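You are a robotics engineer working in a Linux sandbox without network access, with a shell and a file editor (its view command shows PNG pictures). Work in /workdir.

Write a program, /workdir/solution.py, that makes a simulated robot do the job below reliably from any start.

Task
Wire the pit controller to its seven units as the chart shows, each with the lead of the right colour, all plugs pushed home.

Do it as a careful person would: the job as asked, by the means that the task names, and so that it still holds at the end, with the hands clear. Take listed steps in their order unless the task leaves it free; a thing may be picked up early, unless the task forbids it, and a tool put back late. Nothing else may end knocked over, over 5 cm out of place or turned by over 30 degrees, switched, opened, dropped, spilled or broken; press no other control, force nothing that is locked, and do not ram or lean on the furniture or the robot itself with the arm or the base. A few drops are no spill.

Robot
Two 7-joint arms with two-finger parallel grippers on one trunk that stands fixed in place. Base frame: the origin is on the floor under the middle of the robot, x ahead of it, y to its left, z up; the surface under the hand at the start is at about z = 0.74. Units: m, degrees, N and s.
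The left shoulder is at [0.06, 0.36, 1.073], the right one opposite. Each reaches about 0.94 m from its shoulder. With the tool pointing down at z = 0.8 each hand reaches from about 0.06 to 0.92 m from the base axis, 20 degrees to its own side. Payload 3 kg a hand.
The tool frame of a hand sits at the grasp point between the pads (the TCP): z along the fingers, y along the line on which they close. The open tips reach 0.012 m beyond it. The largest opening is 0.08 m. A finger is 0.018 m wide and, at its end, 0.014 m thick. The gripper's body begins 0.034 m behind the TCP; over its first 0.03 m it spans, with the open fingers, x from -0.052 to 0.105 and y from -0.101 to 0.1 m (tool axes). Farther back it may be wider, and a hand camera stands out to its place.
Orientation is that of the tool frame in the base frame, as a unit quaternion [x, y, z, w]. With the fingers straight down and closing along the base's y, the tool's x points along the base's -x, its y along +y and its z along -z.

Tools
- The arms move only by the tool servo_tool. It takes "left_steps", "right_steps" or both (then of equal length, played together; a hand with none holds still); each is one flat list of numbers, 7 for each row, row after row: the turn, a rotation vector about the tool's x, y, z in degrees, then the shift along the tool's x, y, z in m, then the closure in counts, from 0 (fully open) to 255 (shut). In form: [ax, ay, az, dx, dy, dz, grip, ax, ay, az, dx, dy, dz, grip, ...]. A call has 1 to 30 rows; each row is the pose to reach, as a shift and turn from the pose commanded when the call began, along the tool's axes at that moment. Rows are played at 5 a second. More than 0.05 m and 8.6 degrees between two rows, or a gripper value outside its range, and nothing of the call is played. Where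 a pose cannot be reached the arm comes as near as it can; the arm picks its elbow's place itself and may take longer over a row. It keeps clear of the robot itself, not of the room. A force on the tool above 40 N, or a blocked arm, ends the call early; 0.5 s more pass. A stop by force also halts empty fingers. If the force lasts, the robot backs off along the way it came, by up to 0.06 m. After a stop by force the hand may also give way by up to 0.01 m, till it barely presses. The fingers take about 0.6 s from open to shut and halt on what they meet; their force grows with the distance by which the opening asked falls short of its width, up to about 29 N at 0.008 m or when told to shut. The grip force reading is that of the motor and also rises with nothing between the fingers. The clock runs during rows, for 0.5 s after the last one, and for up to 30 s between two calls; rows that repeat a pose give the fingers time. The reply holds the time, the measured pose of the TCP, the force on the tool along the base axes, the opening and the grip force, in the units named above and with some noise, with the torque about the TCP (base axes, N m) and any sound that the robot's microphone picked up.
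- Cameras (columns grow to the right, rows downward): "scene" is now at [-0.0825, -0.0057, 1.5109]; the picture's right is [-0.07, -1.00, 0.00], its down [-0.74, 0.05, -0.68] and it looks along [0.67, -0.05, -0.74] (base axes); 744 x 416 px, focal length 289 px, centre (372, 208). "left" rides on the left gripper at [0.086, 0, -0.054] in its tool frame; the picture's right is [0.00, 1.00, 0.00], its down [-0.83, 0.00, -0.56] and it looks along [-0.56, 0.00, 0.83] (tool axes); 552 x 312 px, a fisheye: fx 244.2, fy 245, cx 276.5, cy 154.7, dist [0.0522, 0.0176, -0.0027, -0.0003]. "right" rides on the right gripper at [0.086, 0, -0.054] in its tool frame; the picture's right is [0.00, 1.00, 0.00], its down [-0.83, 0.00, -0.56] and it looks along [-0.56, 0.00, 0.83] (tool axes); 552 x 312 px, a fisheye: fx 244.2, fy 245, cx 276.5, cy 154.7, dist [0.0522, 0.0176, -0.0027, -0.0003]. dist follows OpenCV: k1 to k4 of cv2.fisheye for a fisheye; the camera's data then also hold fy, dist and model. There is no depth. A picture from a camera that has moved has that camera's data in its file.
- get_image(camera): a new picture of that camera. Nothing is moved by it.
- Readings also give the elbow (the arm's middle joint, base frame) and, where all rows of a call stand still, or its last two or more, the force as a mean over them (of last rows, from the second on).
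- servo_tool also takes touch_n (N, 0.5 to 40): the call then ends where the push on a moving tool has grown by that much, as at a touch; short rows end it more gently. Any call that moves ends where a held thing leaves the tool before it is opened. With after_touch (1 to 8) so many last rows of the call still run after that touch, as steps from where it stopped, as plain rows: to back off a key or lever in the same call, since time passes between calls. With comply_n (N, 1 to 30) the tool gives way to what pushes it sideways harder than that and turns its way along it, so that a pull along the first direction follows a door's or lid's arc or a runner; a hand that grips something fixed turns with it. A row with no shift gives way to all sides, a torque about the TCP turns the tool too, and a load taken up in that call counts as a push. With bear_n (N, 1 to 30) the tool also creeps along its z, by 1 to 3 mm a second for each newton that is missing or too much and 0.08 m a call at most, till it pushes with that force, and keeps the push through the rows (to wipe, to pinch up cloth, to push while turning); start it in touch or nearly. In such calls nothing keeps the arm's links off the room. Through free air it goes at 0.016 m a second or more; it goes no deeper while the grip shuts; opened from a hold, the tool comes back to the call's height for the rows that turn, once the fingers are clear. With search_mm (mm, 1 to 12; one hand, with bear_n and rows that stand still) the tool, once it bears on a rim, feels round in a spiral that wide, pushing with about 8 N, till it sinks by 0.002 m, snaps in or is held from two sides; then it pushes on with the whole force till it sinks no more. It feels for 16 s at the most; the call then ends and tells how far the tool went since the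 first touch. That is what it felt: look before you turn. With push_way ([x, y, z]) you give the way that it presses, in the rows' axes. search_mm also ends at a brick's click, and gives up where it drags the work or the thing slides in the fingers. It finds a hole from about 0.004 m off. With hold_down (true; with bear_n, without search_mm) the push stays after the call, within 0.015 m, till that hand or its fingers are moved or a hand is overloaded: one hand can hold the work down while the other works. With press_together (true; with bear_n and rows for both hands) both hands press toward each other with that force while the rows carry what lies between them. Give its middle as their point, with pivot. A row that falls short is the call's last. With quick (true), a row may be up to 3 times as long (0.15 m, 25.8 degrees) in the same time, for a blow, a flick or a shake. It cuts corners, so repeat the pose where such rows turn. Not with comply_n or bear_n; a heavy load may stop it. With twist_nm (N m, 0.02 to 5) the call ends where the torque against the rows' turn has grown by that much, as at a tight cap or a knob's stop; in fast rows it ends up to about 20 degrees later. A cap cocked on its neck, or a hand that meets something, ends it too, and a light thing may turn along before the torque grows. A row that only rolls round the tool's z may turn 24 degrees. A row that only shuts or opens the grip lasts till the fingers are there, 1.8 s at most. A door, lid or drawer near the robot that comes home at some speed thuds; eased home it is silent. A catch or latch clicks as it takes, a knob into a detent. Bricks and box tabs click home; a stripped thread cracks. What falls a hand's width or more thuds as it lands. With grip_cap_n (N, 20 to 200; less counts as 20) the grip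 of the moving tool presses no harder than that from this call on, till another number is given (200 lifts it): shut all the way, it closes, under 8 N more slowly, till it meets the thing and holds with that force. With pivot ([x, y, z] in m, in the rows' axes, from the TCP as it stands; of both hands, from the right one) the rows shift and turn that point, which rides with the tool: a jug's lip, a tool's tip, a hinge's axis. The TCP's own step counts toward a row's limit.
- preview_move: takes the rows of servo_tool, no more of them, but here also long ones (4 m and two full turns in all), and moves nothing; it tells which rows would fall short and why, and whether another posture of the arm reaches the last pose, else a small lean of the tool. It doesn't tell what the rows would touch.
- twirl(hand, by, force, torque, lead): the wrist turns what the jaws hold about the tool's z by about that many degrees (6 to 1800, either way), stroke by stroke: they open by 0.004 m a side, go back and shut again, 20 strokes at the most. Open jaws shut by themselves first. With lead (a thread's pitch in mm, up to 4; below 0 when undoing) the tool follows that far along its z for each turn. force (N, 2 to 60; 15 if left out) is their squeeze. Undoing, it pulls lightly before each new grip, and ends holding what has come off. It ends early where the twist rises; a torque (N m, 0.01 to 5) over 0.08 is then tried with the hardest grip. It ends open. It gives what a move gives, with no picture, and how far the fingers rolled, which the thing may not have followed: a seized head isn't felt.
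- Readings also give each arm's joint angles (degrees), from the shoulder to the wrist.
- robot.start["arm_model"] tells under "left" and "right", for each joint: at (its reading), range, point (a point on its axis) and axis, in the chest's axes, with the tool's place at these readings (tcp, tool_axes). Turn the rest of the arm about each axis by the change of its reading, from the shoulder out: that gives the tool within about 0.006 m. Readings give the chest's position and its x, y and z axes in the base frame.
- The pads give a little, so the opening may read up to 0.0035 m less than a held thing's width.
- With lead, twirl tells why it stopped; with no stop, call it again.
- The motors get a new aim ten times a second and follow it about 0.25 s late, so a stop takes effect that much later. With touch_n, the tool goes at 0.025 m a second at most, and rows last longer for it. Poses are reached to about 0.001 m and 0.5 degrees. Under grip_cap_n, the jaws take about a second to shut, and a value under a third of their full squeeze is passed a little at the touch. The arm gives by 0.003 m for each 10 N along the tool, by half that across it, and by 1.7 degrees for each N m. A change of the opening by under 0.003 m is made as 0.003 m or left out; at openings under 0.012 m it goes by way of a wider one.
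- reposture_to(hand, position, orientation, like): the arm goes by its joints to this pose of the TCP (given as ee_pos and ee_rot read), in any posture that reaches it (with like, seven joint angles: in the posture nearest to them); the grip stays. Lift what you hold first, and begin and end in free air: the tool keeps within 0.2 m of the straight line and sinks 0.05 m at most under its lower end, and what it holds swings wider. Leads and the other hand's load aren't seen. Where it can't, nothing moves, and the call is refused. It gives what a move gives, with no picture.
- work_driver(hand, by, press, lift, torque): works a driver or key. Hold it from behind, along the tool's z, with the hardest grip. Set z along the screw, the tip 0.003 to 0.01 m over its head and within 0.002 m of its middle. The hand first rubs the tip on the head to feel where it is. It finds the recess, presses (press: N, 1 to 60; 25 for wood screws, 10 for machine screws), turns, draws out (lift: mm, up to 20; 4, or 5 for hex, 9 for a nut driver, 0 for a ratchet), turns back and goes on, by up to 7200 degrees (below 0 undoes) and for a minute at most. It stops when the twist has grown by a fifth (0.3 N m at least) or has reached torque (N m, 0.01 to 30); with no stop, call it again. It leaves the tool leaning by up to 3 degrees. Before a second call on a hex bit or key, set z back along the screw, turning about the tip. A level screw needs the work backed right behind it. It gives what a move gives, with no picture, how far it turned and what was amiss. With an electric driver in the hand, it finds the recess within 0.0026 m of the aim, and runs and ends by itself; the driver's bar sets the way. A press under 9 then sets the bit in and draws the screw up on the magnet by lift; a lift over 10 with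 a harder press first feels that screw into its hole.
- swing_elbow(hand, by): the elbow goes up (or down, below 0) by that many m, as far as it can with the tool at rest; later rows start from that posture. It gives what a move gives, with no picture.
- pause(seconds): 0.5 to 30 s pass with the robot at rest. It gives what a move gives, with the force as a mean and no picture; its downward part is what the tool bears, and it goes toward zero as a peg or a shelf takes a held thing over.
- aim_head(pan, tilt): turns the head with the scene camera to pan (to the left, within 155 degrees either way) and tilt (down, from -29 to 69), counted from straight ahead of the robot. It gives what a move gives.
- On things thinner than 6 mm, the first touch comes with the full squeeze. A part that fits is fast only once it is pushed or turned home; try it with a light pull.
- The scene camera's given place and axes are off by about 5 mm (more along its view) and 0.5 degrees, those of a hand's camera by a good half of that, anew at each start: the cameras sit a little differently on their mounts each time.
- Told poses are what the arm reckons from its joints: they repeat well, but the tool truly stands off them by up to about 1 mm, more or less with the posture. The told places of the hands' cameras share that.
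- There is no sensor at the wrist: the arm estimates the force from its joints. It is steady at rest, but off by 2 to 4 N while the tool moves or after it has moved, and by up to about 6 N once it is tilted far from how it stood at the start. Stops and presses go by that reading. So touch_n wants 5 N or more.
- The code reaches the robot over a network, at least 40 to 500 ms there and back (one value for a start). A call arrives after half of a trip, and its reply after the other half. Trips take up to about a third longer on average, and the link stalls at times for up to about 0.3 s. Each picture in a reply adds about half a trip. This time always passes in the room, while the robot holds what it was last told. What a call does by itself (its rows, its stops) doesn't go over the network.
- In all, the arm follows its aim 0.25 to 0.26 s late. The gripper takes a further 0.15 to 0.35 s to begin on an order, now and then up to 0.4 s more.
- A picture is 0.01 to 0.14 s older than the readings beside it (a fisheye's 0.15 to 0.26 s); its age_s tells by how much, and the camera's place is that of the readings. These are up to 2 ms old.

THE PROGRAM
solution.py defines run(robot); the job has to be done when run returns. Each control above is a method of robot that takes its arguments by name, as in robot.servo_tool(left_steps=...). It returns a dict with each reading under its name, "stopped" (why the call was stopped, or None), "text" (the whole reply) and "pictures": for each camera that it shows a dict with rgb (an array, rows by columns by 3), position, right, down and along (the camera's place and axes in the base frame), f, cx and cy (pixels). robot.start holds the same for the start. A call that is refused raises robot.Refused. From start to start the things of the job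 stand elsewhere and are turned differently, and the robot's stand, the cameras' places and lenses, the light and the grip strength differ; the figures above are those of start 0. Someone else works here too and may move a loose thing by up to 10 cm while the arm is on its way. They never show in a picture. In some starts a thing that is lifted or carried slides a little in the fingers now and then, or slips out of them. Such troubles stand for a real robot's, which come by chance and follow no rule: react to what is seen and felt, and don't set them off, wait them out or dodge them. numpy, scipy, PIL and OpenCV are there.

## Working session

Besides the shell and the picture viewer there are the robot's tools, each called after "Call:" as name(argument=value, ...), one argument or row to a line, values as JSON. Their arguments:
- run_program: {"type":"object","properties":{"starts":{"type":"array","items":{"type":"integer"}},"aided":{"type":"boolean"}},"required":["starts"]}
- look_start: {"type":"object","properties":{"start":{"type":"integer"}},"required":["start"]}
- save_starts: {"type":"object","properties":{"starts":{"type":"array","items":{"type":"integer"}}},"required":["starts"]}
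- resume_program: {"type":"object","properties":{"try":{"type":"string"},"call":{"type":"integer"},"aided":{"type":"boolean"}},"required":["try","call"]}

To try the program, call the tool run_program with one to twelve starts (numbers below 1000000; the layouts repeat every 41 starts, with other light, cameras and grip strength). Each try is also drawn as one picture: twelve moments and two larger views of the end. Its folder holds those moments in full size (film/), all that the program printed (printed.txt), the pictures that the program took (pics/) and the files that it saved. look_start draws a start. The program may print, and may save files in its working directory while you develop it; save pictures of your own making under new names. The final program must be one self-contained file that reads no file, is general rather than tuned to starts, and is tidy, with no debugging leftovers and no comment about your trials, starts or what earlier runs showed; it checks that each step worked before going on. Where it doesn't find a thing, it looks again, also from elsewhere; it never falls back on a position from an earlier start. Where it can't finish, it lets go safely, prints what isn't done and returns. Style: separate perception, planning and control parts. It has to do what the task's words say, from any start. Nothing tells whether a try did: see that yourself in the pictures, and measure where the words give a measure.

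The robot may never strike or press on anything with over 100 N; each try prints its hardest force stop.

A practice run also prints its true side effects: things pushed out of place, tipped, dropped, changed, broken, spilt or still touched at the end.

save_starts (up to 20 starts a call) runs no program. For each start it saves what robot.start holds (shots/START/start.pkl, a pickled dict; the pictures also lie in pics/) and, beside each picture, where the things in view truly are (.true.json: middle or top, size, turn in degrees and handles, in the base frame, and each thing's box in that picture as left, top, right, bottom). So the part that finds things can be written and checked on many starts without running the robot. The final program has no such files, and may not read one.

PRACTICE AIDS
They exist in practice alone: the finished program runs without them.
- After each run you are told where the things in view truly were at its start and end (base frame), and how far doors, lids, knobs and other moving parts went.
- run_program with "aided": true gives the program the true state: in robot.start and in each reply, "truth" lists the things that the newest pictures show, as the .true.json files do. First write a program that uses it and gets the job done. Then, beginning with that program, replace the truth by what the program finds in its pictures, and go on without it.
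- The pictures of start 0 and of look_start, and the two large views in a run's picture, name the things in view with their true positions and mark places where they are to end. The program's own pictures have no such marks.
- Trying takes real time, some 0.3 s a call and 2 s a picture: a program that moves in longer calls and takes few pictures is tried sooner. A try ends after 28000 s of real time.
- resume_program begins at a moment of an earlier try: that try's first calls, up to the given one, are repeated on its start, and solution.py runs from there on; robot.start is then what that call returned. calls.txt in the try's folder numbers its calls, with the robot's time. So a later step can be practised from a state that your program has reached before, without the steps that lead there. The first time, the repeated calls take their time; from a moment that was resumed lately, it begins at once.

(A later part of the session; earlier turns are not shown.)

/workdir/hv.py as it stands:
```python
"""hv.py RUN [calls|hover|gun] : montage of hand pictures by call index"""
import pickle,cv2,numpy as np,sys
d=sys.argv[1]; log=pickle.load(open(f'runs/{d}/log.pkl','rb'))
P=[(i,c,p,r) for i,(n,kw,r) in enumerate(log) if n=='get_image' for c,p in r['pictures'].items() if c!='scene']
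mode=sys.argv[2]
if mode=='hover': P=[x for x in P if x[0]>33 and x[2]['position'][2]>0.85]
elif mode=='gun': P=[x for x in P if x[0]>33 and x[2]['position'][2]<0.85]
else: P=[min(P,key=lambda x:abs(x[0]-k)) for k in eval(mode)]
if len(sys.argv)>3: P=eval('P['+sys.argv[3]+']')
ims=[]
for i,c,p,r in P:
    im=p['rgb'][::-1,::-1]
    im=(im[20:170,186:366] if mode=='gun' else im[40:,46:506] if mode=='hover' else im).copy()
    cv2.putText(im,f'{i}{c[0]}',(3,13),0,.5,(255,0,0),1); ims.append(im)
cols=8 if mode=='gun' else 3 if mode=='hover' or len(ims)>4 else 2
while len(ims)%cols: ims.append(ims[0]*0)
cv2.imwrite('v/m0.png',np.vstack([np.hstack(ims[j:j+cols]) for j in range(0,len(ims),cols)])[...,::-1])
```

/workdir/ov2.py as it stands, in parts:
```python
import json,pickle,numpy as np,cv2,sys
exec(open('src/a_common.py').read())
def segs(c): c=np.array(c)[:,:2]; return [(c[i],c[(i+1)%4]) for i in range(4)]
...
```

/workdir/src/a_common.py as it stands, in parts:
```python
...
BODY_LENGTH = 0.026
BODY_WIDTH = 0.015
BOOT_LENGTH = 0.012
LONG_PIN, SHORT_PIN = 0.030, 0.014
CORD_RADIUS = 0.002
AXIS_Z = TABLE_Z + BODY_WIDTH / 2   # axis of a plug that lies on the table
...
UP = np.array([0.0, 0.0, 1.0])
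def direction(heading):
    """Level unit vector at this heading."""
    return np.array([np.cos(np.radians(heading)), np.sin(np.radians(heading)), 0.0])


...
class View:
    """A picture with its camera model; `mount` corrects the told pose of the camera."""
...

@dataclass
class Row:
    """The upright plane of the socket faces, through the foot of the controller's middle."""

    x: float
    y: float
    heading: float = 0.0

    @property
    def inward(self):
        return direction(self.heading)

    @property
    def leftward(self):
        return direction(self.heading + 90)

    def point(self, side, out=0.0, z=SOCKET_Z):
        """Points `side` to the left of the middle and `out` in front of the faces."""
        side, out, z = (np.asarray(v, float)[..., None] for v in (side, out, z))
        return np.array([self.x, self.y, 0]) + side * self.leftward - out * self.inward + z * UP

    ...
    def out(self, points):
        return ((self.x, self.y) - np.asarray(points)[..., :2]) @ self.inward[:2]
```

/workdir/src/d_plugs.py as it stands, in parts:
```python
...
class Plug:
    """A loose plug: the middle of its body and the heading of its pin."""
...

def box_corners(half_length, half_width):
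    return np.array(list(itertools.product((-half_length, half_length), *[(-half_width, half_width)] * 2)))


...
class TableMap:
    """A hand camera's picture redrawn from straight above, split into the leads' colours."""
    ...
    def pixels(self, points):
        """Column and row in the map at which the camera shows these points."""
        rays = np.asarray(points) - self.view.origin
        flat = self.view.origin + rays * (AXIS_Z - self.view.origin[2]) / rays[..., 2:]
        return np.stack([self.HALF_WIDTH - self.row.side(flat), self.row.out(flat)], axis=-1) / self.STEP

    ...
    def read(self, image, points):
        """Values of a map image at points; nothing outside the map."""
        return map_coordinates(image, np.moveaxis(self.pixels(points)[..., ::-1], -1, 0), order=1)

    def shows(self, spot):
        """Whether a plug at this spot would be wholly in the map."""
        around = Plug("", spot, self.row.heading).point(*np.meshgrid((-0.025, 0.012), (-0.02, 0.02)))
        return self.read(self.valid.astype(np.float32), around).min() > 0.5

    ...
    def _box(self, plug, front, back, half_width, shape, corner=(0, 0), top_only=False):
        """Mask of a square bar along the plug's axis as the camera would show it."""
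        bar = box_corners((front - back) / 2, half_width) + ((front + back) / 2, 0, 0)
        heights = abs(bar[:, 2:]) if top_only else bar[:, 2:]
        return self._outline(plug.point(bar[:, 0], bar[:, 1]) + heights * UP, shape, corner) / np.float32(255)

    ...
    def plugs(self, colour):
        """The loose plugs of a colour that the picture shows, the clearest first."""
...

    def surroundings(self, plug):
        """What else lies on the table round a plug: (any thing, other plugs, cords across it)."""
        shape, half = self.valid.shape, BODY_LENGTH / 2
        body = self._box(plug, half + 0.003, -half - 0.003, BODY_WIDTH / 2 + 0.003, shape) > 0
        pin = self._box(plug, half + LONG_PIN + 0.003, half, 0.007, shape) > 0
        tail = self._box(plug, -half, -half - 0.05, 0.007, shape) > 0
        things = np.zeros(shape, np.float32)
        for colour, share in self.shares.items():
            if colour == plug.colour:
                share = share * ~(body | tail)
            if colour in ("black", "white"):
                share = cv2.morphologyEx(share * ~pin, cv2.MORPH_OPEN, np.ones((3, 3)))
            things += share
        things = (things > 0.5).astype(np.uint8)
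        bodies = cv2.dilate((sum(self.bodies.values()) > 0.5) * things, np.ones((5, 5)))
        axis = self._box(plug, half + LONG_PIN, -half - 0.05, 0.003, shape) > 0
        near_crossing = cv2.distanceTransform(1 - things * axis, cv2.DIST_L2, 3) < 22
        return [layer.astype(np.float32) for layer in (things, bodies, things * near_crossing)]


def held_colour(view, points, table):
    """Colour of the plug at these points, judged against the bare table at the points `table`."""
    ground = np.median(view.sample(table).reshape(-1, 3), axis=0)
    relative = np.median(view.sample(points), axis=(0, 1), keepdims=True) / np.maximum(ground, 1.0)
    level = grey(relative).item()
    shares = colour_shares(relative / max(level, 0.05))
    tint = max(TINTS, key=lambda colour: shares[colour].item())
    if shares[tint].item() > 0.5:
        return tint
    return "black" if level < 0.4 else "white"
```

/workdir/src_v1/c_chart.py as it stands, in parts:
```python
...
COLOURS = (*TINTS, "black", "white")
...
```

View /workdir/v/m0.png

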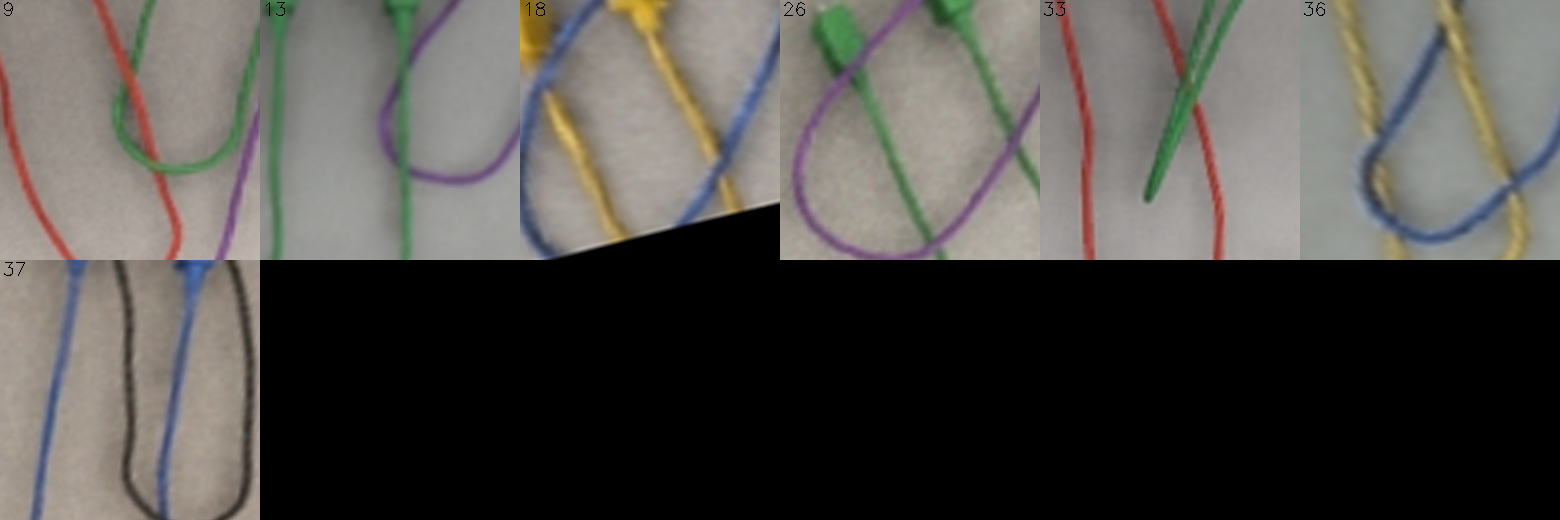

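```bash
cd /workdir && for r in 011_start5 011_start14 011_start26; do echo == $r; ./tr.sh $r | cut -c1-170 | head -32; done; cat calls.py
```

```text
== 011_start5
(black red green purple white blue yellow)
36 blue(s.195 o.128 h14 q.79)>aside shif r d6 V z4 c.30 to s.200 o.255
50 blue(s.244 o.187 h-4 q.79)>aside shif r d13 V z4 c.04 to s.250 o.225
64 yellow(s.290 o.101 h5 q.85)>aside shif r d13 V z4 c.04 to s.300 o.225
78 yellow(s.346 o.151 h-14 q.85)>aside shif r d13 V z4 c.09 to s.362 o.180
[2 ok] 126 white(s.024 o.087 h-18 q.74)>aside shif r d13 V z4 c.11 to s.025 o.165
[2 ok] 176 white(s-.020 o.141 h-4 q.66)>aside shif l d13 V z4 c.04 to s-.013 o.195
190 green(s-.193 o.052 h11 q.75)>S.000 close!w30.5 [s-.197 o.064 z.790] plug r d26 z2 c.00 FAIL
[2 ok] 231 purple(s-.374 o.061 h-72 q.73)>S-.036 noplan == purple  failed
239 purple(s-.373 o.061 h-71 q.74)>aside noplan
244 white(s-.013 o.194 h4 q.62)>[s-.270 o.200 z.747] shif l d13 V z4 c.04 to s-.263 o.225
[2 ok] 293 blue(s.183 o.220 h-23 q.75)>[s-.059 o.200 z.747] shif l d13 V z4 c.14 to s-.063 o.210
307 blue(s.221 o.193 h53 q.77)>[s-.001 o.200 z.747] shif r d13 V z4 c.29 to s-.000 o.195
323 blue(s-.066 o.214 h-27 q.79)>S-.330 _carry!w14.0 [s-.325 o.121 z.830] _carry!w14.0 [s-.297 o.131 z.833] plug r d26 z2 c.00 FAIL
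[1 ok] 349 blue(s-.303 o.099 h-44 q.87)>S-.330 close!w38.1 [s-.293 o.108 z.789] plug r d26 turn20 z4 c1.13 FAIL
362 blue(s-.303 o.098 h-43 q.87)>S-.330 shif r d26 turn15 V z4 c.82 to s-.425 o.090
376 blue(s-.426 o.096 h-57 q.74)>S-.330 close!w39.8 [s-.415 o.103 z.767]  STOP shif r d26 turn30 V z4 c8.18 to s-.400 o.150 FAIL
385 blue(s-.427 o.096 h-57 q.73)>S-.330 close!w40.0 [s-.415 o.102 z.767]  STOP shif r d26 turn30 V z4 c9.62 to s-.400 o.150 FAIL
394 blue(s-.426 o.096 h-57 q.73)>S-.330 close!w31.6 [s-.378 o.127 z.767]  STOP shif r d70 turn30 V z1 c11.19 to s-.400 o.150 FAIL
403 blue(s-.426 o.096 h-57 q.72)>S-.330 close!w40.0 [s-.415 o.104 z.767]  STOP shif r d26 turn30 V z4 c11.16 to s-.400 o.150 FAIL
412 blue(s-.426 o.095 h-57 q.72)>S-.330 close!w31.9 [s-.378 o.126 z.767]  STOP shif r d70 turn30 V z1 c11.57 to s-.400 o.150 FAIL
421 blue(s-.426 o.095 h-57 q.73)>S-.330 close!w39.8 [s-.416 o.102 z.767]  STOP shif r d26 turn30 V z4 c12.11 to s-.400 o.150 FAIL
 == blue  failed
[2 ok] 460 purple(s-.377 o.057 h-69 q.72)>S-.036 noplan == purple  failed
464 blue(s-.426 o.096 h-57 q.72)>S-.330 close!w39.8 [s-.415 o.102 z.767]  STOP shif r d26 turn30 V z4 c7.95 to s-.400 o.150 FAIL
473 blue(s-.426 o.096 h-57 q.71)>S-.330 close!w39.8 [s-.415 o.102 z.767]  STOP shif r d26 turn30 V z4 c9.50 to s-.400 o.150 FAIL
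482 blue(s-.426 o.096 h-57 q.72)>S-.330 close!w39.8 [s-.415 o.103 z.767]  STOP shif r d26 turn30 V z4 c10.68 to s-.388 o.150 FAIL
491 blue(s-.426 o.095 h-57 q.71)>S-.330 close!w31.9 [s-.379 o.126 z.767]  STOP shif r d70 turn30 V z1 c10.16 to s-.400 o.150 FAIL
500 blue(s-.426 o.095 h-57 q.72)>S-.330 close!w32.2 [s-.378 o.127 z.764]  STOP shif r d70 turn30 V z1 c10.78 to s-.388 o.150 FAIL
509 blue(s-.426 o.095 h-57 q.71)>S-.330 close!w39.8 [s-.415 o.103 z.767]  STOP shif r d26 turn30 V z4 c12.34 to s-.400 o.150 FAIL
518 blue(s-.427 o.096 h-57 q.72)>S-.330 close!w31.6 [s-.379 o.126 z.767]  STOP shif r d70 turn30 V z1 c12.75 to s-.388 o.150 FAIL
527 blue(s-.426 o.096 h-58 q.71)>S-.330 close!w40.0 [s-.415 o.103 z.767]  STOP shif r d26 turn30 V z4 c13.40 to s-.388 o.150 FAIL
== 011_start14
(black red green purple white blue yellow)
36 blue(s.224 o.042 h-1 q.80)>aside shif l d13 z4 c.23 to s.225 o.240
50 blue(s.279 o.046 h-20 q.77)>aside shif l d13 z4 c.32 to s.275 o.225
64 yellow(s.382 o.054 h-9 q.84)>aside shif l d20 V z4 c.09 to s.387 o.165
[3 ok] 123 red(s-.099 o.101 h-64 q.83)>S.036 shif r d13 turn30 V z4 c.94 to s.025 o.210
139 red(s.006 o.213 h-21 q.91)>S.036 w19.6 _insert!w14.3 [s.035 o.062 z.781] plug r d28 z4 c.51 FAIL
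157 red(s-.003 o.193 h-12 q.93)>S.036 w19.9 shif r d13 V z4 c.77 to s.050 o.120
171 red(s.026 o.098 h16 q.89)>S.036 close!w33.9 [s.020 o.118 z.762]  STOP shif r d34 turn-15 V z4 c1.50 to s.050 o.120 FAIL
180 red(s.028 o.099 h20 q.92)>S.036 shif r d34 turn-30 z4 c2.45 to s.050 o.120
194 red(s.042 o.124 h17 q.81)>S.036 _insert!w14.0 [s.032 o.058 z.796] plug r d26 z4 c.34 FAIL
[1 ok] 228 white(s-.040 o.078 h1 q.62)>aside shif r d26 V z4 c.17 to s-.038 o.255
242 white(s.007 o.090 h-32 q.69)>aside shif r d26 turn15 V z4 c.74 to s.050 o.090
256 green(s-.061 o.238 h-143 q.95)>S.000 w.0 shif l d70 turn180 V z1 c3.55 to s-.013 o.135 FAIL
280 green(s-.062 o.240 h-147 q.96)>S.000 w.0 shif l d70 turn165 V z1 c4.60 to s-.013 o.135 FAIL
304 green(s-.062 o.241 h-144 q.96)>S.000 close!w19.6 [s-.043 o.213 z.760]  STOP shif l d46 turn180 V z1 c5.20 to s-.013 o.135 FAIL
327 green(s-.065 o.239 h-146 q.96)>S.000 close!w19.9 [s-.040 o.200 z.759]  STOP shif l d58 turn180 V z1 c4.37 to s-.013 o.135 FAIL
350 green(s-.061 o.232 h-147 q.64)>S.000 w7.0 shif l d34 turn165 V z4 c2.74 to s-.013 o.135
366 green(s-.032 o.131 h-84 q.78)>S.000 shif r d6 V z4 c.56 to s-.013 o.105
394 green(s-.035 o.098 h-33 q.85)>S.000 shif r d6 z4 c1.70 to s-.000 o.225
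[1 ok] 422 green(s-.052 o.170 h-75 q.73)>S-.255 _insert!w14.0 [s-.255 o.061 z.784] plug r d26 z2 c.00 FAIL
440 green(s-.052 o.168 h-64 q.73)>S-.255 _insert!w14.0 [s-.255 o.062 z.789] plug r d26 turn10 z2 c1.03 FAIL
458 green(s-.052 o.171 h-55 q.68)>S-.255 shif r d13 V z4 c.29 to s-.150 o.135
472 green(s-.148 o.133 h-25 q.80)>S-.255 _insert!w14.3 [s-.256 o.062 z.789] plug r d26 z2 c.00 FAIL
 == green  failed
492 white(s-.043 o.057 h-72 q.65)>aside noplan
496 green(s-.148 o.134 h-27 q.78)>aside shif r d13 V z4 c.15 to s-.175 o.255
[2 ok] 540 white(s.189 o.044 h72 q.64)>S-.072 noplan == white  failed
548 green(s-.147 o.188 h-48 q.77)>aside shif l d6 turn-15 V z4 c1.43 to s-.150 o.255
562 blue(s.179 o.223 h-24 q.76)>[s-.024 o.200 z.747] shif l d13 V z4 c.14 to s-.025 o.180
576 blue(s.271 o.210 h63 q.69)>[s.037 o.200 z.747] shif l d13 V z4 c.33 to s.025 o.165
[2 ok] 621 white(s.190 o.045 h73 q.68)>aside noplan
[1 ok] 641 yellow(s.406 o.062 h56 q.79)>S.190 noplan == yellow  failed
== 011_start26
(black red green purple white blue yellow)
36 blue(s.207 o.034 h-2 q.80)>aside shif l d13 z4 c.23 to s.100 o.240
50 blue(s.256 o.073 h1 q.77)>aside shif l d13 V z4 c.02 to s.250 o.225
64 yellow(s.304 o.125 h-19 q.85)>aside shif l d13 V z4 c.12 to s.312 o.210
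78 yellow(s.355 o.108 h-18 q.85)>aside shif l d13 V z4 c.11 to s.375 o.165
[2 ok] 122 yellow(s.248 o.140 h-13 q.85)>aside _carry!w14.1 [s.254 o.151 z.825]  STOP _carry!w14.1 [s.257 o.153 z.825]  STOP shif l d6 V z4 c.16 to s.300 o.180
136 yellow(s.258 o.160 h-10 q.83)>aside close!w36.0 [s.267 o.141 z.881]  STOP shif l d13 V z4 c.07 to s.300 o.165 FAIL
149 yellow(s.257 o.159 h-10 q.85)>aside close!w68.4 [s.254 o.146 z.889]  STOP shif l d26 V z4 c.16 to s.300 o.165 FAIL
161 yellow(s.257 o.160 h-9 q.85)>aside close!w29.4 [s.268 o.138 z.888]  STOP shif l d13 z4 c.27 to s.300 o.165 FAIL
173 yellow(s.257 o.159 h-9 q.84)>aside close!w40.8 [s.266 o.139 z.890]  STOP shif l d26 z4 c.36 to s.300 o.165 FAIL
[2 ok] 218 white(s-.047 o.078 h8 q.67)>aside shif r d13 V z4 c.06 to s-.038 o.255
232 white(s.008 o.113 h-25 q.66)>aside shif r d13 V z4 c.16 to s.025 o.150
[1 ok] 260 green(s-.175 o.081 h16 q.75)>S.000 shif r d26 V z4 c2.52 to s-.088 o.135
279 green(s-.080 o.131 h34 q.57)>S.000 shif r d6 turn15 V z4 c.92 to s-.038 o.135
[1 ok] 312 purple(s-.281 o.084 h-73 q.77)>S-.036 w3.9 _carry!w3.9 [s-.238 o.102 z.786]  STOP _carry!w3.9 [s-.239 o.099 z.801]  STOP shif r d58 turn30 V z1 c5.12 to s-.150
326 purple(s-.260 o.064 h-25 q.70)>S-.036 shif r d20 turn15 V z4 c2.68 to s-.138 o.120
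340 purple(s-.140 o.110 h19 q.75)>S-.036 _insert!w14.1 [s-.036 o.061 z.785] plug r d26 z2 c.06 FAIL
[3 ok] 404 white(s-.033 o.156 h86 q.77)>S-.072 shif r d6 V z4 c.55 to s-.100 o.090
418 white(s-.102 o.091 h21 q.63)>S-.072 _insert!w14.1 [s-.071 o.061 z.788] plug r d26 z2 c.00 FAIL
436 white(s-.104 o.092 h28 q.69)>S-.072 _insert!w14.1 [s-.073 o.061 z.790] plug r d26 turn10 z2 c1.03 FAIL
454 white(s-.103 o.090 h31 q.65)>S-.072 _insert!w14.1 [s-.072 o.062 z.791] plug r d26 turn-10 z2 c1.73 FAIL
472 white(s-.105 o.089 h35 q.61)>S-.072 shif r d13 z4 c.39 to s-.100 o.105
486 white(s-.102 o.104 h26 q.66)>S-.072 _insert!w14.1 [s-.072 o.062 z.790] plug r d26 z2 c.00 FAIL
504 white(s-.103 o.103 h32 q.60)>S-.072 _insert!w14.1 [s-.073 o.062 z.794] plug r d26 turn10 z2 c1.03 FAIL
522 white(s-.103 o.101 h35 q.61)>S-.072 _insert!w14.1 [s-.073 o.064 z.790] plug r d28 turn-10 z2 c1.83 FAIL
540 white(s-.105 o.101 h40 q.65)>S-.072 _insert!w14.1 [s-.072 o.064 z.795] plug r d28 z2 c2.70 FAIL
558 white(s-.106 o.101 h44 q.71)>S-.072 _insert!w14.1 [s-.072 o.064 z.795] plug r d28 z2 c2.70 FAIL
576 white(s-.107 o.100 h46 q.61)>S-.072 shif r d13 turn-30 V z4 c.85 to s-.100 o.105
 == white  failed
592 white(s-.103 o.107 h26 q.69)>aside shif r d20 V z4 c.18 to s-.188 o.255
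606 blue(s.103 o.240 h-19 q.82)>[s-.049 o.200 z.747] shif r d13 V z4 c.12 to s-.050 o.240
620 blue(s.249 o.220 h26 q.77)>[s.012 o.200 z.747] shif r d26 V z4 c.43 to s.012 o.195
import pickle,numpy as np,sys
from scipy.spatial.transform import Rotation as R
d=sys.argv[1]; log=pickle.load(open(f'runs/{d}/log.pkl','rb')); (x,y,h),_=pickle.load(open(f'runs/{d}/cal.pkl','rb'))
for i in eval(sys.argv[2]):
    n,kw,r=log[i]
    if n!='servo_tool': print(i,n,r['text'][:150] if n=='preview_move' else ''); continue
    a='left' if 'left_steps' in kw else 'right'; st=np.reshape(kw[a+'_steps'],(-1,7)); p=r[a+'_ee_pos']
    e=R.from_quat(r[a+'_ee_rot']).as_euler('ZYX',degrees=True); z=R.from_quat(r[a+'_ee_rot']).apply([0,0,1])
    print(i,a[0],f"t{r['time_s']:.0f} n{len(st)} g{st[-1,6]:.0f}",*[f'{k[:5]}' for k in kw if 'steps' not in k],f"s{p[1]-y:.4f} o{x-p[0]:.4f} z{p[2]:.4f} w{r[a+'_gripper_width']*1000:.1f} gf{r[a+'_grip_force']} F{r[a+'_force']}",r.get('heard',''),(r['stopped'] or '').split('):')[-1][:60],*[v for k,v in r.items() if 'went' in k])
```

```bash
cd /workdir && python3 calls.py 011_start26 "range(122,150)" | cut -c1-150; python3 hv.py 011_start26 "[123,137,150,162]"
```

```text
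122 l t256 n6 g0 s0.2487 o0.1171 z0.9230 w80.1 gf0.0 F[1.0, -0.6, 0.9]  
123 get_image 
124 l t259 n5 g0 s0.2481 o0.1853 z1.0112 w80.1 gf0.0 F[1.4, -0.6, 0.7]  
125 get_image 
126 preview_move every row is in reach
127 l t262 n7 g166 s0.2459 o0.1316 z0.8012 w27.6 gf0.0 F[0.5, -1.5, 0.7]  
128 l t264 n9 g166 touch s0.2462 o0.1328 z0.7567 w27.6 gf0.0 F[0.3, 0.4, 0.2]  
129 l t266 n3 g255 s0.2462 o0.1328 z0.7568 w14.1 gf43.8 F[0.5, 0.4, 0.4]  
130 l t266 n1 g255 s0.2463 o0.1330 z0.7619 w14.1 gf44.1 F[1.1, 0.2, -1.2]  
131 l t271 n8 g255 touch s0.2545 o0.1510 z0.8247 w14.1 gf43.9 F[5.9, -2.9, -0.2]   the force on the tool changed by as much as was asked; the 
132 l t272 n3 g255 touch s0.2576 o0.1525 z0.8250 w14.1 gf44.4 F[9.2, -6.4, -3.1]   the force on the tool changed by as much as was asked; the 
133 l t276 n14 g255 touch s0.2579 o0.1543 z0.7589 w14.1 gf43.7 F[5.3, -3.9, 0.7]  
134 l t278 n3 g166 s0.2575 o0.1527 z0.7595 w26.4 gf0.1 F[4.7, -2.0, 0.5]  
135 l t280 n3 g166 s0.2606 o0.1356 z0.8615 w26.4 gf0.0 F[14.5, -3.7, -10.0]   the force on the tool passed its limit at 49 N (the reading
136 l t282 n5 g0 s0.2614 o0.1245 z0.8758 w27.3 gf0.2 F[13.7, -3.8, -7.4]   the force on the tool passed its limit at 53 N (the reading
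137 l t284 n11 g0 s0.2647 o0.1191 z0.8829 w30.9 gf0.0 F[11.6, -9.5, -6.6]   the force on the tool passed its limit at 48 N (the reading
138 reposture_to 
139 l t286 n3 g0 s0.2744 o0.1193 z0.8919 w25.5 gf0.1 F[18.7, -11.3, -15.2]   the force on the tool passed its limit at 61 N (the reading
140 get_image 
141 l t292 n6 g0 s0.2516 o0.1198 z0.8967 w79.2 gf0.1 F[12.0, -10.3, -12.3]   the force on the tool passed its limit at 50 N (the reading
142 l t295 n11 g0 s0.2524 o0.1215 z0.8954 w78.9 gf0.2 F[9.4, -10.9, -9.8]   the force on the tool passed its limit at 45 N (the reading
143 l t297 n4 g0 s0.2490 o0.1212 z0.8999 w79.8 gf0.0 F[12.2, -5.4, -13.9]   the force on the tool passed its limit at 46 N (the reading
144 get_image 
145 preview_move every row is in reach
146 l t299 n6 g166 s0.2670 o0.1410 z0.8812 w36.0 gf8.5 F[20.8, 1.4, -18.3]   the force on the tool passed its limit at 48 N (the reading
147 l t300 n3 g140 s0.2659 o0.1413 z0.8815 w36.9 gf2.9 F[21.9, 1.4, -19.1]  
148 l t301 n1 g140 s0.2661 o0.1407 z0.8869 w36.9 gf3.7 F[27.4, 0.2, -25.9]  
149 l t302 n5 g0 s0.2571 o0.1378 z0.8890 w75.0 gf0.1 F[18.6, -22.2, -17.8]   the force on the tool passed its limit at 50 N (the reading
```

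View /workdir/v/m0.png

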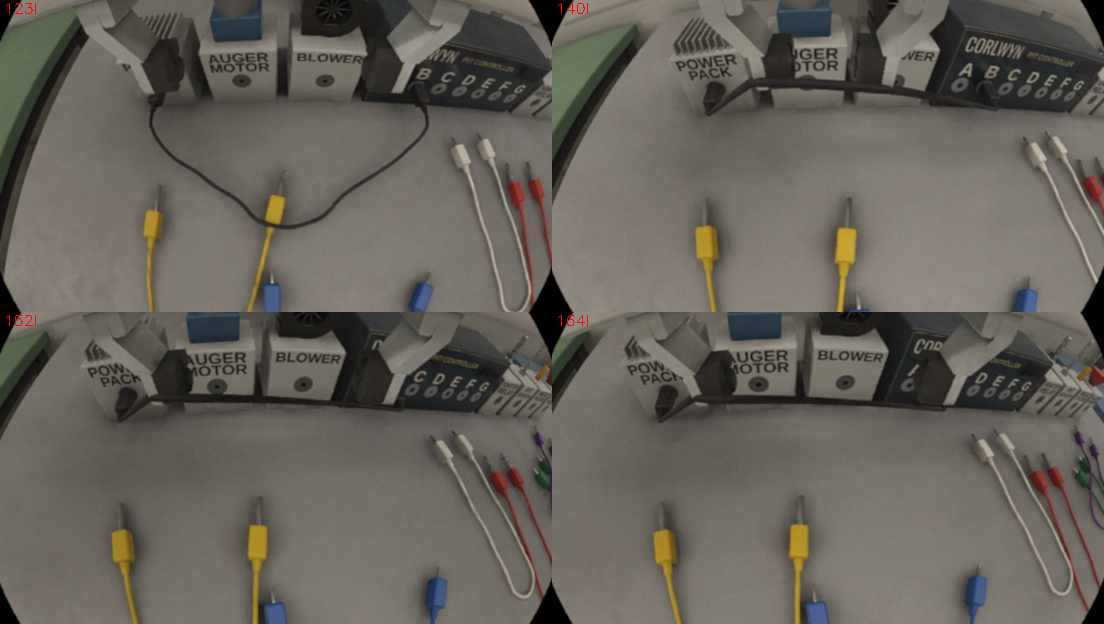

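```bash
cd /workdir && cat ins.py; python3 ins.py all 011_start26 011_start14 | cut -c1-200 | head -60; python3 calls.py 011_start5 "range(192,200)" | cut -c1-140
```

```text
import pickle,numpy as np,sys,re
allrows='all' in sys.argv
for d in [a for a in sys.argv[1:] if a!='all']:
    log=pickle.load(open(f'runs/{d}/log.pkl','rb')); (x,y,h),_=pickle.load(open(f'runs/{d}/cal.pkl','rb'))
    col=None; out=[]; n=0
    for l in open(f'runs/{d}/trace.txt'):
        m=re.search(r' _find (\w+).*?h(\S+)',l)
        if m: col=m[1]; hd=m[2]
        m=re.match(r'(\d+)-(\d+) t\d+ _insert (\w+) G\(d(\d+) turn(\S+).* z(\S+) c\S+ (\S+) -> (\w+)',l)
        if not m: continue
        a=m[3]; s=f'{m[1]} {col[:3]} {a[0]} h{hd} t{m[5]} z{m[6]}:'; p0=np.array(log[int(m[1])-2][2][a+'_ee_pos']); k=0
        for i in range(int(m[1]),int(m[2])+1):
            nn,kw,r=log[i]
            if nn!='servo_tool' or not('touch_n' in kw or 'bear_n' in kw): continue
            p=r[a+'_ee_pos']; go=(x-p[0])-(p[1]-y)*np.radians(h); k+=1
            s+=f" {'S' if 'search_mm' in kw else 'T' if 'touch_n' in kw else 'P'}{go*1000-int(m[4]):.1f}"+(f"({r["time_s"]-log[i-1][2]["time_s"]:.0f}s {(p[1]-p0[1])*1000:.1f},{(p[2]-p0[2])*1000:.1f})" if 'search_mm' in kw else '')+('*' if 'snap' in (r.get('heard') or '') else '')
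        n+=1
        if allrows or k>3 or m[8]!='True': out.append(s)
    print(d,n)
    for i in range(0,len(out),2): print('  '+' | '.join(f'{o:66s}' for o in out[i:i+2]))
011_start26 23
  101 bla l h-9 t0 z2: T31.1 S13.6(4s -2.0,0.4) P2.3*                | 115 bla l h-59 t20 z2: T34.6 S16.9(4s -0.5,0.1) P6.2*             
  194 red l h1 t0 z4: T31.0 S13.1(4s -0.5,0.8) P2.3*                 | 211 red r h-77 t0 z4: T18.5 S14.2(6s 0.6,0.2) P1.6*               
  255 gre r h26 t10 z2: T17.4 S9.0(3s 1.3,-0.2) P4.3*                | 302 gre r h41 t0 z2: T11.9 S6.2(3s -1.2,-0.1) P1.5*               
  351 pur r h19 t0 z2: T28.9 S18.4(4s -0.5,-2.1) P15.7 P15.0         | 369 pur r h20 t10 z2: T26.2 S13.5(4s -1.5,0.1) P2.8*              
  383 pur r h-62 t0 z2: T13.8 S12.3(8s 0.3,1.0) P1.5*                | 399 whi r hite(s-0.054 t0 z2: T14.5 S6.4(4s 1.6,1.1) P1.3*        
  427 whi r hite(s-0.102 t0 z2: T12.0 S7.8(17s 0.4,2.4) P7.6 P7.4    | 445 whi r hite(s-0.104 t10 z2: T14.8 S11.4(17s 1.2,3.5) P11.1 P10.9
  463 whi r hite(s-0.103 t-10 z2: T11.9 S8.2(10s 0.3,4.6) P7.7 P7.5  | 495 whi r hite(s-0.102 t0 z2: T12.9 S9.2(8s -0.4,2.9) P8.7 P8.5   
  513 whi r hite(s-0.103 t10 z2: T15.0 S11.0(17s 0.0,6.8) P10.1 P9.9 | 531 whi r hite(s-0.103 t-10 z2: T11.4 S8.6(11s -0.8,3.7) P7.8 P7.6
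  549 whi r hite(s-0.105 t0 z2: T13.0 S8.6(13s 0.2,9.0) P8.2 P7.7    | 567 whi r hite(s-0.106 t0 z2: T12.1 S8.5(12s 0.1,8.6) P8.0 P7.5   
  646 blu r h-32 t0 z2: T12.8 S7.3(7s 0.4,0.5) P2.0*                 | 660 blu r h70 t0 z2: T13.6 S4.7(4s -1.8,1.5) P-0.3*               
  766 yel l h-5 t0 z2: T31.1 S21.5(3s 0.5,1.5) P20.5 P1.2*           | 781 yel l h62 t0 z2: T30.5 S14.4(4s -1.1,-0.7) P2.8*              
  797 whi r hite(s-0.201 t0 z4: T14.7 S5.9(3s -2.1,0.6) P1.4*       
011_start14 16
  87 bla l h20 t0 z2: T29.3 S11.1(5s -1.2,1.2) P0.5*                 | 101 bla l h6 t0 z2: T19.7 S12.6(18s -1.6,1.4) P12.3 P1.8*         
  118 red l h28 t0 z2: T20.3 S11.3(4s -0.9,1.0) P0.6*                | 148 red r h-21 t0 z2: T29.5 S9.6(17s -2.7,-7.7) P-5.4 P-7.9       
  203 red r h17 t0 z4: T31.1 S30.2(17s -1.1,6.1) P28.9 P26.3         | 221 red r h17 t-10 z4: T26.2 S13.7(4s 0.0,0.7) P1.9*              
  417 gre r h-59 t0 z4: T17.6 S11.9(3s 0.5,0.9) P6.8*                | 431 gre r h-75 t0 z2: T16.7 S9.3(3s -0.4,-1.9) P8.9 P8.6          
  449 gre r h-64 t10 z2: T14.2 S7.2(10s -0.1,1.4) P7.1 P5.8          | 481 gre r h-25 t0 z2: T14.0 S7.6(4s -0.8,2.0) P7.3 P5.3           
  519 pur r h-21 t0 z2: T21.6 S11.7(4s -0.8,0.9) P0.6*               | 533 pur r h-64 t0 z2: T27.6 S13.6(4s 0.4,0.3) P2.5*               
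  600 blu r h-26 t0 z2: T10.4 S3.9(10s -1.5,0.0) P-0.4*              | 614 blu r h75 t0 z2: T15.2 S5.7(6s 0.1,-1.7) P0.9*                
  636 yel l h-37 t0 z2: T26.0 S12.3(4s -0.6,0.7) P1.4*               | 655 gre r h-62 t0 z4: T14.5 S6.3(7s 2.7,-1.5) P5.3 P0.5*          
192 r t458 n9 g0 s-0.1943 o0.0469 z0.9239 w79.8 gf0.0 F[-0.9, -1.0, -1.6]  
193 get_image 
194 preview_move every row is in reach
195 r t462 n10 g159 s-0.1968 o0.0653 z0.8028 w30.5 gf0.1 F[0.9, 1.4, -1.6]  
196 r t463 n10 g159 touch s-0.1969 o0.0637 z0.7897 w30.5 gf0.0 F[2.0, -0.1, -1.4]  
197 r t464 n3 g158 s-0.1968 o0.0639 z0.7897 w30.5 gf0.0 F[2.0, -0.1, -1.3]  
198 r t466 n3 g158 s-0.1953 o0.0632 z0.8896 w30.5 gf0.0 F[0.8, -0.2, -2.4]  
199 r t469 n8 g0 s-0.1938 o0.0475 z0.9242 w79.8 gf0.0 F[-1.3, -0.8, -0.9]  
```

```bash
cd /workdir && python3 - <<'E'
import pickle,glob,re,collections
log=pickle.load(open('runs/011_start5/log.pkl','rb'))
print(log[196][2]['text'][:900])
print([k for k in log[196][2]])
C=collections.Counter()
for d in glob.glob('runs/011*'):
    for n,kw,r in pickle.load(open(d+'/log.pkl','rb')):
        if n=='servo_tool':
            t=r['text'].split('\n')[0]
            C[re.sub(r'[-\d.]+','#',t)[:260]]+=1
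for k,v in C.most_common(20): print(v,k)
E
python3 calls.py 011_start26 "range(424,434)" | cut -c1-170
```

```text
time_s: 463.1
left_ee_pos: [0.45, 0.4999, 1.0703]
left_ee_rot: [0.0, 1.0, 0.0, -0.002]
left_force: [0.7, -1.0, 0.4]
left_moment: [0.2, 0.08, 0.02]
left_gripper_width: 0.0801
left_grip_force: 0.2
left_joint angles: [-29.2, -23.3, 8.9, 142.7, 4.0, 60.6, -23.0]
left_elbow: [0.0229, 0.3239, 1.3962]
right_ee_pos: [0.5115, -0.2715, 0.7897]
right_ee_rot: [-0.092, 0.963, 0.024, 0.253]
right_force: [2.0, -0.1, -1.4]
right_moment: [0.08, 0.26, 0.27]
right_gripper_width: 0.0305
right_grip_force: 0.0
right_joint angles: [12.4, 27.7, -1.3, 155.4, -0.6, -32.5, 1.2]
right_elbow: [0.2748, -0.3149, 1.314]
right hand out of reach, approached as far as the arm can: row 4 (row 4: joint 6 at its end (1 is at the shoulder); short by 0.005 m and 0.0 degrees)
right joints allow a turn about the tool's z of: [130.0, -220.0]
chest position: [0.0, -0.0002, 1.0729]
chest axes: [[1.0, 0.0, 0.0], [0.0, 1.0, 0.0001], 
['stopped', 'text', 'time_s', 'left_ee_pos', 'left_ee_rot', 'left_force', 'left_moment', 'left_gripper_width', 'left_grip_force', 'left_joint angles', 'left_elbow', 'right_ee_pos', 'right_ee_rot', 'right_force', 'right_moment', 'right_gripper_width', 'right_grip_force', 'right_joint angles', 'right_elbow', 'right hand out of reach, approached as far as the arm can', "right joints allow a turn about the tool's z of", 'chest position', 'chest axes', 'head pan, tilt', 'truth', 'pictures']
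2400 time_s: #
424 r t905 n1 g255 s-0.1069 o0.1020 z0.7613 w14.1 gf43.9 F[-0.7, -1.6, -0.3]  
425 r t913 n12 g255 touch s-0.0717 o0.0644 z0.7895 w14.1 gf44.2 F[0.4, -0.3, 0.6]  
426 get_image 
427 r t916 n10 g255 touch s-0.0720 o0.0381 z0.7891 w14.1 gf43.3 F[-0.3, -0.5, 1.3]   the force on the tool changed by as much as was asked; the 
428 r t933 n5 g255 bear_ push_ searc s-0.0713 o0.0339 z0.7919 w14.1 gf44.5 F[-11.1, -2.2, 3.2]   [0.0043, 0.001, 0.0025]
429 r t935 n8 g255 bear_ push_ s-0.0712 o0.0337 z0.7919 w14.1 gf44.4 F[-23.5, -4.3, 6.4]  
430 r t940 n22 g255 bear_ push_ s-0.0710 o0.0335 z0.7918 w14.1 gf43.7 F[-30.0, -5.1, 9.1]  
431 r t942 n8 g255 s-0.0712 o0.0611 z0.7885 w14.1 gf43.9 F[1.7, -1.6, 0.7]  
432 r t946 n4 g255 touch s-0.1059 o0.1042 z0.8252 w14.1 gf44.4 F[0.1, 0.5, 0.3]  
433 r t950 n14 g255 touch s-0.1061 o0.1036 z0.7577 w14.1 gf44.2 F[-1.3, -0.7, 2.5]  
```

```bash
cd /workdir && python3 - <<'E'
import pickle,glob,re,numpy as np
for d in sorted(glob.glob('runs/011*')):
    log=pickle.load(open(d+'/log.pkl','rb')); out=[]
    for i,(n,kw,r) in enumerate(log):
        if n=='servo_tool' and 'search_mm' in kw:
            a='left' if 'left_steps' in kw else 'right'
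            r2=log[i+1][2]; p0=log[i-2][2][a+'_ee_pos']; p=r[a+'_ee_pos']
            f0=np.array(log[i-2][2][a+'_force']); F=np.array(r2[a+'_force'])-f0; M=np.array(r2[a+'_moment'])-log[i-2][2][a+'_moment']
            out.append(f"{i}{a[0]} dz{(p[2]-p0[2])*1e3:.1f} F{F[0]:.0f},{F[1]:.0f},{F[2]:.0f} My{M[1]:.2f}{'*' if 'snap' in str(r2.get('heard'))+str(r.get('heard')) else ' JAM'}")
    print(d,' | '.join(out))
E
```

```text
Traceback (most recent call last):
  File "<stdin>", line 7, in <module>
KeyError: 'left_ee_pos'
```

```bash
cd /workdir && python3 - <<'E'
import pickle,glob,re,numpy as np
for d in sorted(glob.glob('runs/011*')):
    log=pickle.load(open(d+'/log.pkl','rb')); out=[]
    for i,(n,kw,r) in enumerate(log):
        if n=='servo_tool' and 'search_mm' in kw:
            a='left' if 'left_steps' in kw else 'right'
            r0=log[i-3][2]; r2=log[i+1][2]; p0=r0[a+'_ee_pos']; p=r[a+'_ee_pos']
            f0=np.array(r0[a+'_force']); F=np.array(r2[a+'_force'])-f0; M=np.array(r2[a+'_moment'])-r0[a+'_moment']
            out.append(f"{i}{a[0]} {(p[2]-p0[2])*1e3:.1f} F{F[1]:.0f},{F[2]:.0f} M{M[1]:.2f}{'*' if 'snap' in str(r2.get('heard'))+str(r.get('heard')) else ' JAM'}")
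    print(d,'|'.join(out))
print(list(log[124][2]) if log[124][0]=='get_image' else [list(r) for n,k,r in log if n=='get_image'][3])
E
```

```text
runs/011_start14 88l 1.2 F4,4 M-0.06*|102l 1.4 F8,3 M-0.11 JAM|119l 1.0 F-2,5 M0.08*|149r -7.7 F-4,-2 M-0.57 JAM|204r 6.1 F-1,1 M0.00 JAM|222r 0.7 F-3,3 M-0.34*|418r 0.9 F-6,6 M0.17*|432r -1.9 F-2,9 M0.16 JAM|450r 1.4 F-1,8 M0.22 JAM|482r 2.0 F-1,6 M0.03 JAM|520r 0.9 F-3,6 M0.16*|534r 0.3 F-1,4 M-0.11*|601r 0.0 F1,6 M-0.23*|615r -1.7 F-7,7 M0.25*|637l 0.7 F3,4 M-0.25*|656r -1.5 F-2,9 M0.29 JAM
runs/011_start26 102l 0.4 F1,7 M-0.15*|116l 0.1 F7,7 M-0.07*|195l 0.8 F2,8 M0.07*|212r 0.2 F-2,-0 M0.00*|256r -0.2 F0,4 M-0.11*|303r -0.1 F-1,5 M-0.18*|352r -2.1 F-3,6 M0.14 JAM|370r 0.1 F-2,6 M-0.24*|384r 1.0 F0,2 M0.01*|400r 1.1 F2,3 M0.02*|428r 2.4 F-4,6 M-0.03 JAM|446r 3.5 F-3,6 M-0.02 JAM|464r 4.6 F-4,4 M-0.04 JAM|496r 2.9 F-2,5 M-0.04 JAM|514r 6.8 F-2,3 M0.29 JAM|532r 3.7 F-5,4 M0.20 JAM|550r 9.0 F-4,5 M0.22 JAM|568r 8.6 F-3,4 M0.34 JAM|647r 0.5 F2,4 M-0.04*|661r 1.5 F-1,6 M0.05*|767l 1.5 F6,6 M-0.25 JAM|782l -0.7 F6,7 M-0.27*|798r 0.6 F2,5 M0.22*
runs/011_start5 102r 1.1 F-5,5 M0.01*|118l 1.0 F3,3 M-0.22*|150r -0.1 F-11,6 M0.17 JAM|169l 1.6 F4,4 M-0.17 JAM|209r 0.2 F-8,5 M-0.24*|223r -0.7 F2,6 M0.17*|269l 0.1 F7,9 M0.25*|285r -0.3 F4,3 M-0.07*|345r 2.1 F-2,3 M0.09*|442r 0.1 F-7,6 M-0.15*|456r 0.4 F-9,4 M-0.27*|750r 1.5 F4,2 M-0.03 JAM|765r 0.2 F-3,5 M0.02*
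runs/011_start9 102l 0.6 F3,4 M-0.33*|116l 0.4 F-1,5 M-0.26*|147r -0.3 F-3,4 M0.07*|162l -0.3 F2,3 M0.08*|254r 0.2 F-0,5 M-0.15*|294r 4.9 F-0,2 M0.17 JAM
['stopped', 'text', 'taken', 'truth', 'pictures']
```

```bash
cd /workdir && cp -r src src_v2 && python3 - <<'E'
import re
def sub(path,old,new,cnt=1):
    s=open(path).read(); assert s.count(old)>=1,(path,old[:60]); open(path,'w').write(s.replace(old,new,cnt))
A='src/a_common.py'
sub(A,'''    return np.array([np.cos(np.radians(heading)), np.sin(np.radians(heading)), 0.0])''',
'''    angle = np.radians(heading)
    return np.stack([np.cos(angle), np.sin(angle), np.zeros_like(angle)], axis=-1)''')
sub(A,'''LONG_PIN, SHORT_PIN = 0.030, 0.014
''','''PIN_LENGTH = 0.030          # of the longer kind
PLUG_OUT = BODY_LENGTH + BOOT_LENGTH    # from the front of a plug's body to its cord
CORD_LENGTH = 0.42
''')
for f in 'bcdefg':
    import glob
    for p in glob.glob(f'src/{f}_*.py'):
        s=open(p).read(); assert 'SHORT_PIN' not in s; open(p,'w').write(s.replace('LONG_PIN','PIN_LENGTH'))
D='src/d_plugs.py'
sub(D,'''def box_corners(''','''@dataclass
class Cord:
    """The stretch of cord behind a plug, as points in even steps from the boot on."""

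    STEP = 0.004
    points: np.ndarray
    covered_at: float       # how far behind the plug's front another lead first lies on it

    def lines(self, colour):
        """Depths along the cord, each with the plug that would lie straight ahead of that point."""
        for index in range(2, len(self.points) - 2, 3):
            depth, ahead = PLUG_OUT + index * self.STEP, self.points[index - 2] - self.points[index + 2]
            heading = np.degrees(np.arctan2(ahead[1], ahead[0]))
            centre = self.points[index] + (depth - BODY_LENGTH / 2) * direction(heading)
            yield depth, Plug(colour, np.r_[centre[:2], AXIS_Z], heading)


def box_corners(''')
s=open(D).read()
i=s.index('    def surroundings('); j=s.index('def held_colour')
s=s[:i]+'''    def cord(self, plug, steps=40, kept=120):
        """Follow a plug's cord along its colour, and under other leads, as far as it shows."""
        own = np.minimum(1.5 * self.shares[plug.colour], 1)
        others = self.valid - self.bare - self.shares[plug.colour]
        evidence = own + 0.3 * others - 0.3
        turns = np.array([-16, -9, -4, 0, 4, 9, 16])
        ways = (plug.point(BODY_LENGTH / 2 - PLUG_OUT) - 0.004 * UP)[None, None]
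        headings, sums = np.array([plug.heading + 180.0]), np.zeros((1, 1))
        for _ in range(steps):
            way, turn = np.indices((len(ways), len(turns))).reshape(2, -1)
            headings = headings[way] + turns[turn]
            tips = ways[way, -1] + Cord.STEP * direction(headings)
            gains = sums[way, -1] + self.read(evidence, tips) - 0.001 * turns[turn] ** 2
            best = np.argsort(-gains)[:kept]
            headings = headings[best]
            ways = np.concatenate([ways[way[best]], tips[best, None]], axis=1)
            sums = np.column_stack([sums[way[best]], gains[best]])
        points = ways[0, :sums[0].argmax() + 1]
        covered = np.flatnonzero((self.read(others, points) > 0.6) & (self.read(own, points) < 0.4))
        return Cord(points, PLUG_OUT + Cord.STEP * covered.min() if len(covered) else np.inf)

    def surroundings(self, plug, cord):
        """What else lies on the table round a plug and its cord: (any thing, other plugs, cords across them)."""
        shape, half = self.valid.shape, BODY_LENGTH / 2
        body = self._box(plug, half + 0.003, -half - 0.003, BODY_WIDTH / 2 + 0.003, shape) > 0
        pin = self._box(plug, half + PIN_LENGTH + 0.003, half, 0.007, shape) > 0
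        line = np.round(self.pixels(np.vstack([plug.point(half + PIN_LENGTH), cord.points]))).astype(np.int32)
        axis, own = (cv2.polylines(np.zeros(shape, np.uint8), [line], False, 1, width) for width in (6, 16))
        things = np.zeros(shape, np.float32)
        for colour, share in self.shares.items():
            if colour == plug.colour:
                share = share * ~body * (1 - own)
            if colour in ("black", "white"):
                share = cv2.morphologyEx(share * ~pin, cv2.MORPH_OPEN, np.ones((3, 3)))
            things += share
        things = (things > 0.5).astype(np.uint8)
        bodies = cv2.dilate((sum(self.bodies.values()) > 0.5) * things, np.ones((5, 5)))
        near_crossing = cv2.distanceTransform(1 - things * axis, cv2.DIST_L2, 3) < 22
        return [layer.astype(np.float32) for layer in (things, bodies, things * near_crossing)]


'''+s[j:]
open(D,'w').write(s)
E
cat > t8.py <<'E'
"""t8.py RUN:call ... draws traces"""
import pickle,sys,glob,time
for f in sorted(glob.glob('src/[a-d]_*.py')): exec(open(f).read())
ims=[]
for a in sys.argv[1:]:
    d,k=a.split(':'); k=int(k)
    log=pickle.load(open(f'runs/{d}/log.pkl','rb')); rw,m=pickle.load(open(f'runs/{d}/cal.pkl','rb')); row=Row(*rw)
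    i,c,p=min([(i,c,p) for i,(n,kw,r) in enumerate(log) if n=='get_image' for c,p in r['pictures'].items()],key=lambda x:abs(x[0]-k))
    v=View(p,m[c]); T=TableMap(v,row); im=np.clip(T.rgb,0,255).astype(np.uint8).copy()
    for col in COLOURS:
        for pl in T.plugs(col)[:2]:
            if pl.score<0.5: continue
            t=time.time(); cd=T.cord(pl); dt=time.time()-t
            px=T.pixels(cd.points)
            for q in px[::2]: cv2.circle(im,tuple(int(round(x)) for x in q),1,(0,255,255),-1)
            cv2.circle(im,tuple(int(x) for x in T.pixels(pl.centre)),3,(255,0,255),-1)
            if np.isfinite(cd.covered_at): cv2.circle(im,tuple(int(x) for x in px[round((cd.covered_at-PLUG_OUT)/cd.STEP)]),7,(255,128,0),2)
    cx=int(np.clip(T.pixels(np.r_[v.origin[:2],AXIS_Z])[0],260,900)); im=im[:,cx-260:cx+260].copy()
    cv2.putText(im,f'{d[4:]}:{i}',(3,13),0,.5,(255,0,0),1); ims.append(im)
print(dt)
while len(ims)%3: ims.append(ims[0]*0)
cv2.imwrite('v/m0.png',np.vstack([np.hstack(ims[j:j+3]) for j in range(0,len(ims),3)])[...,::-1])
E
python3 t8.py 011_start9:138 011_start9:199 011_start9:269 011_start5:378 011_start14:258 011_start14:173 011_start26:262 011_start26:313 011_start26:420
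```

```text
0.00813603401184082
```

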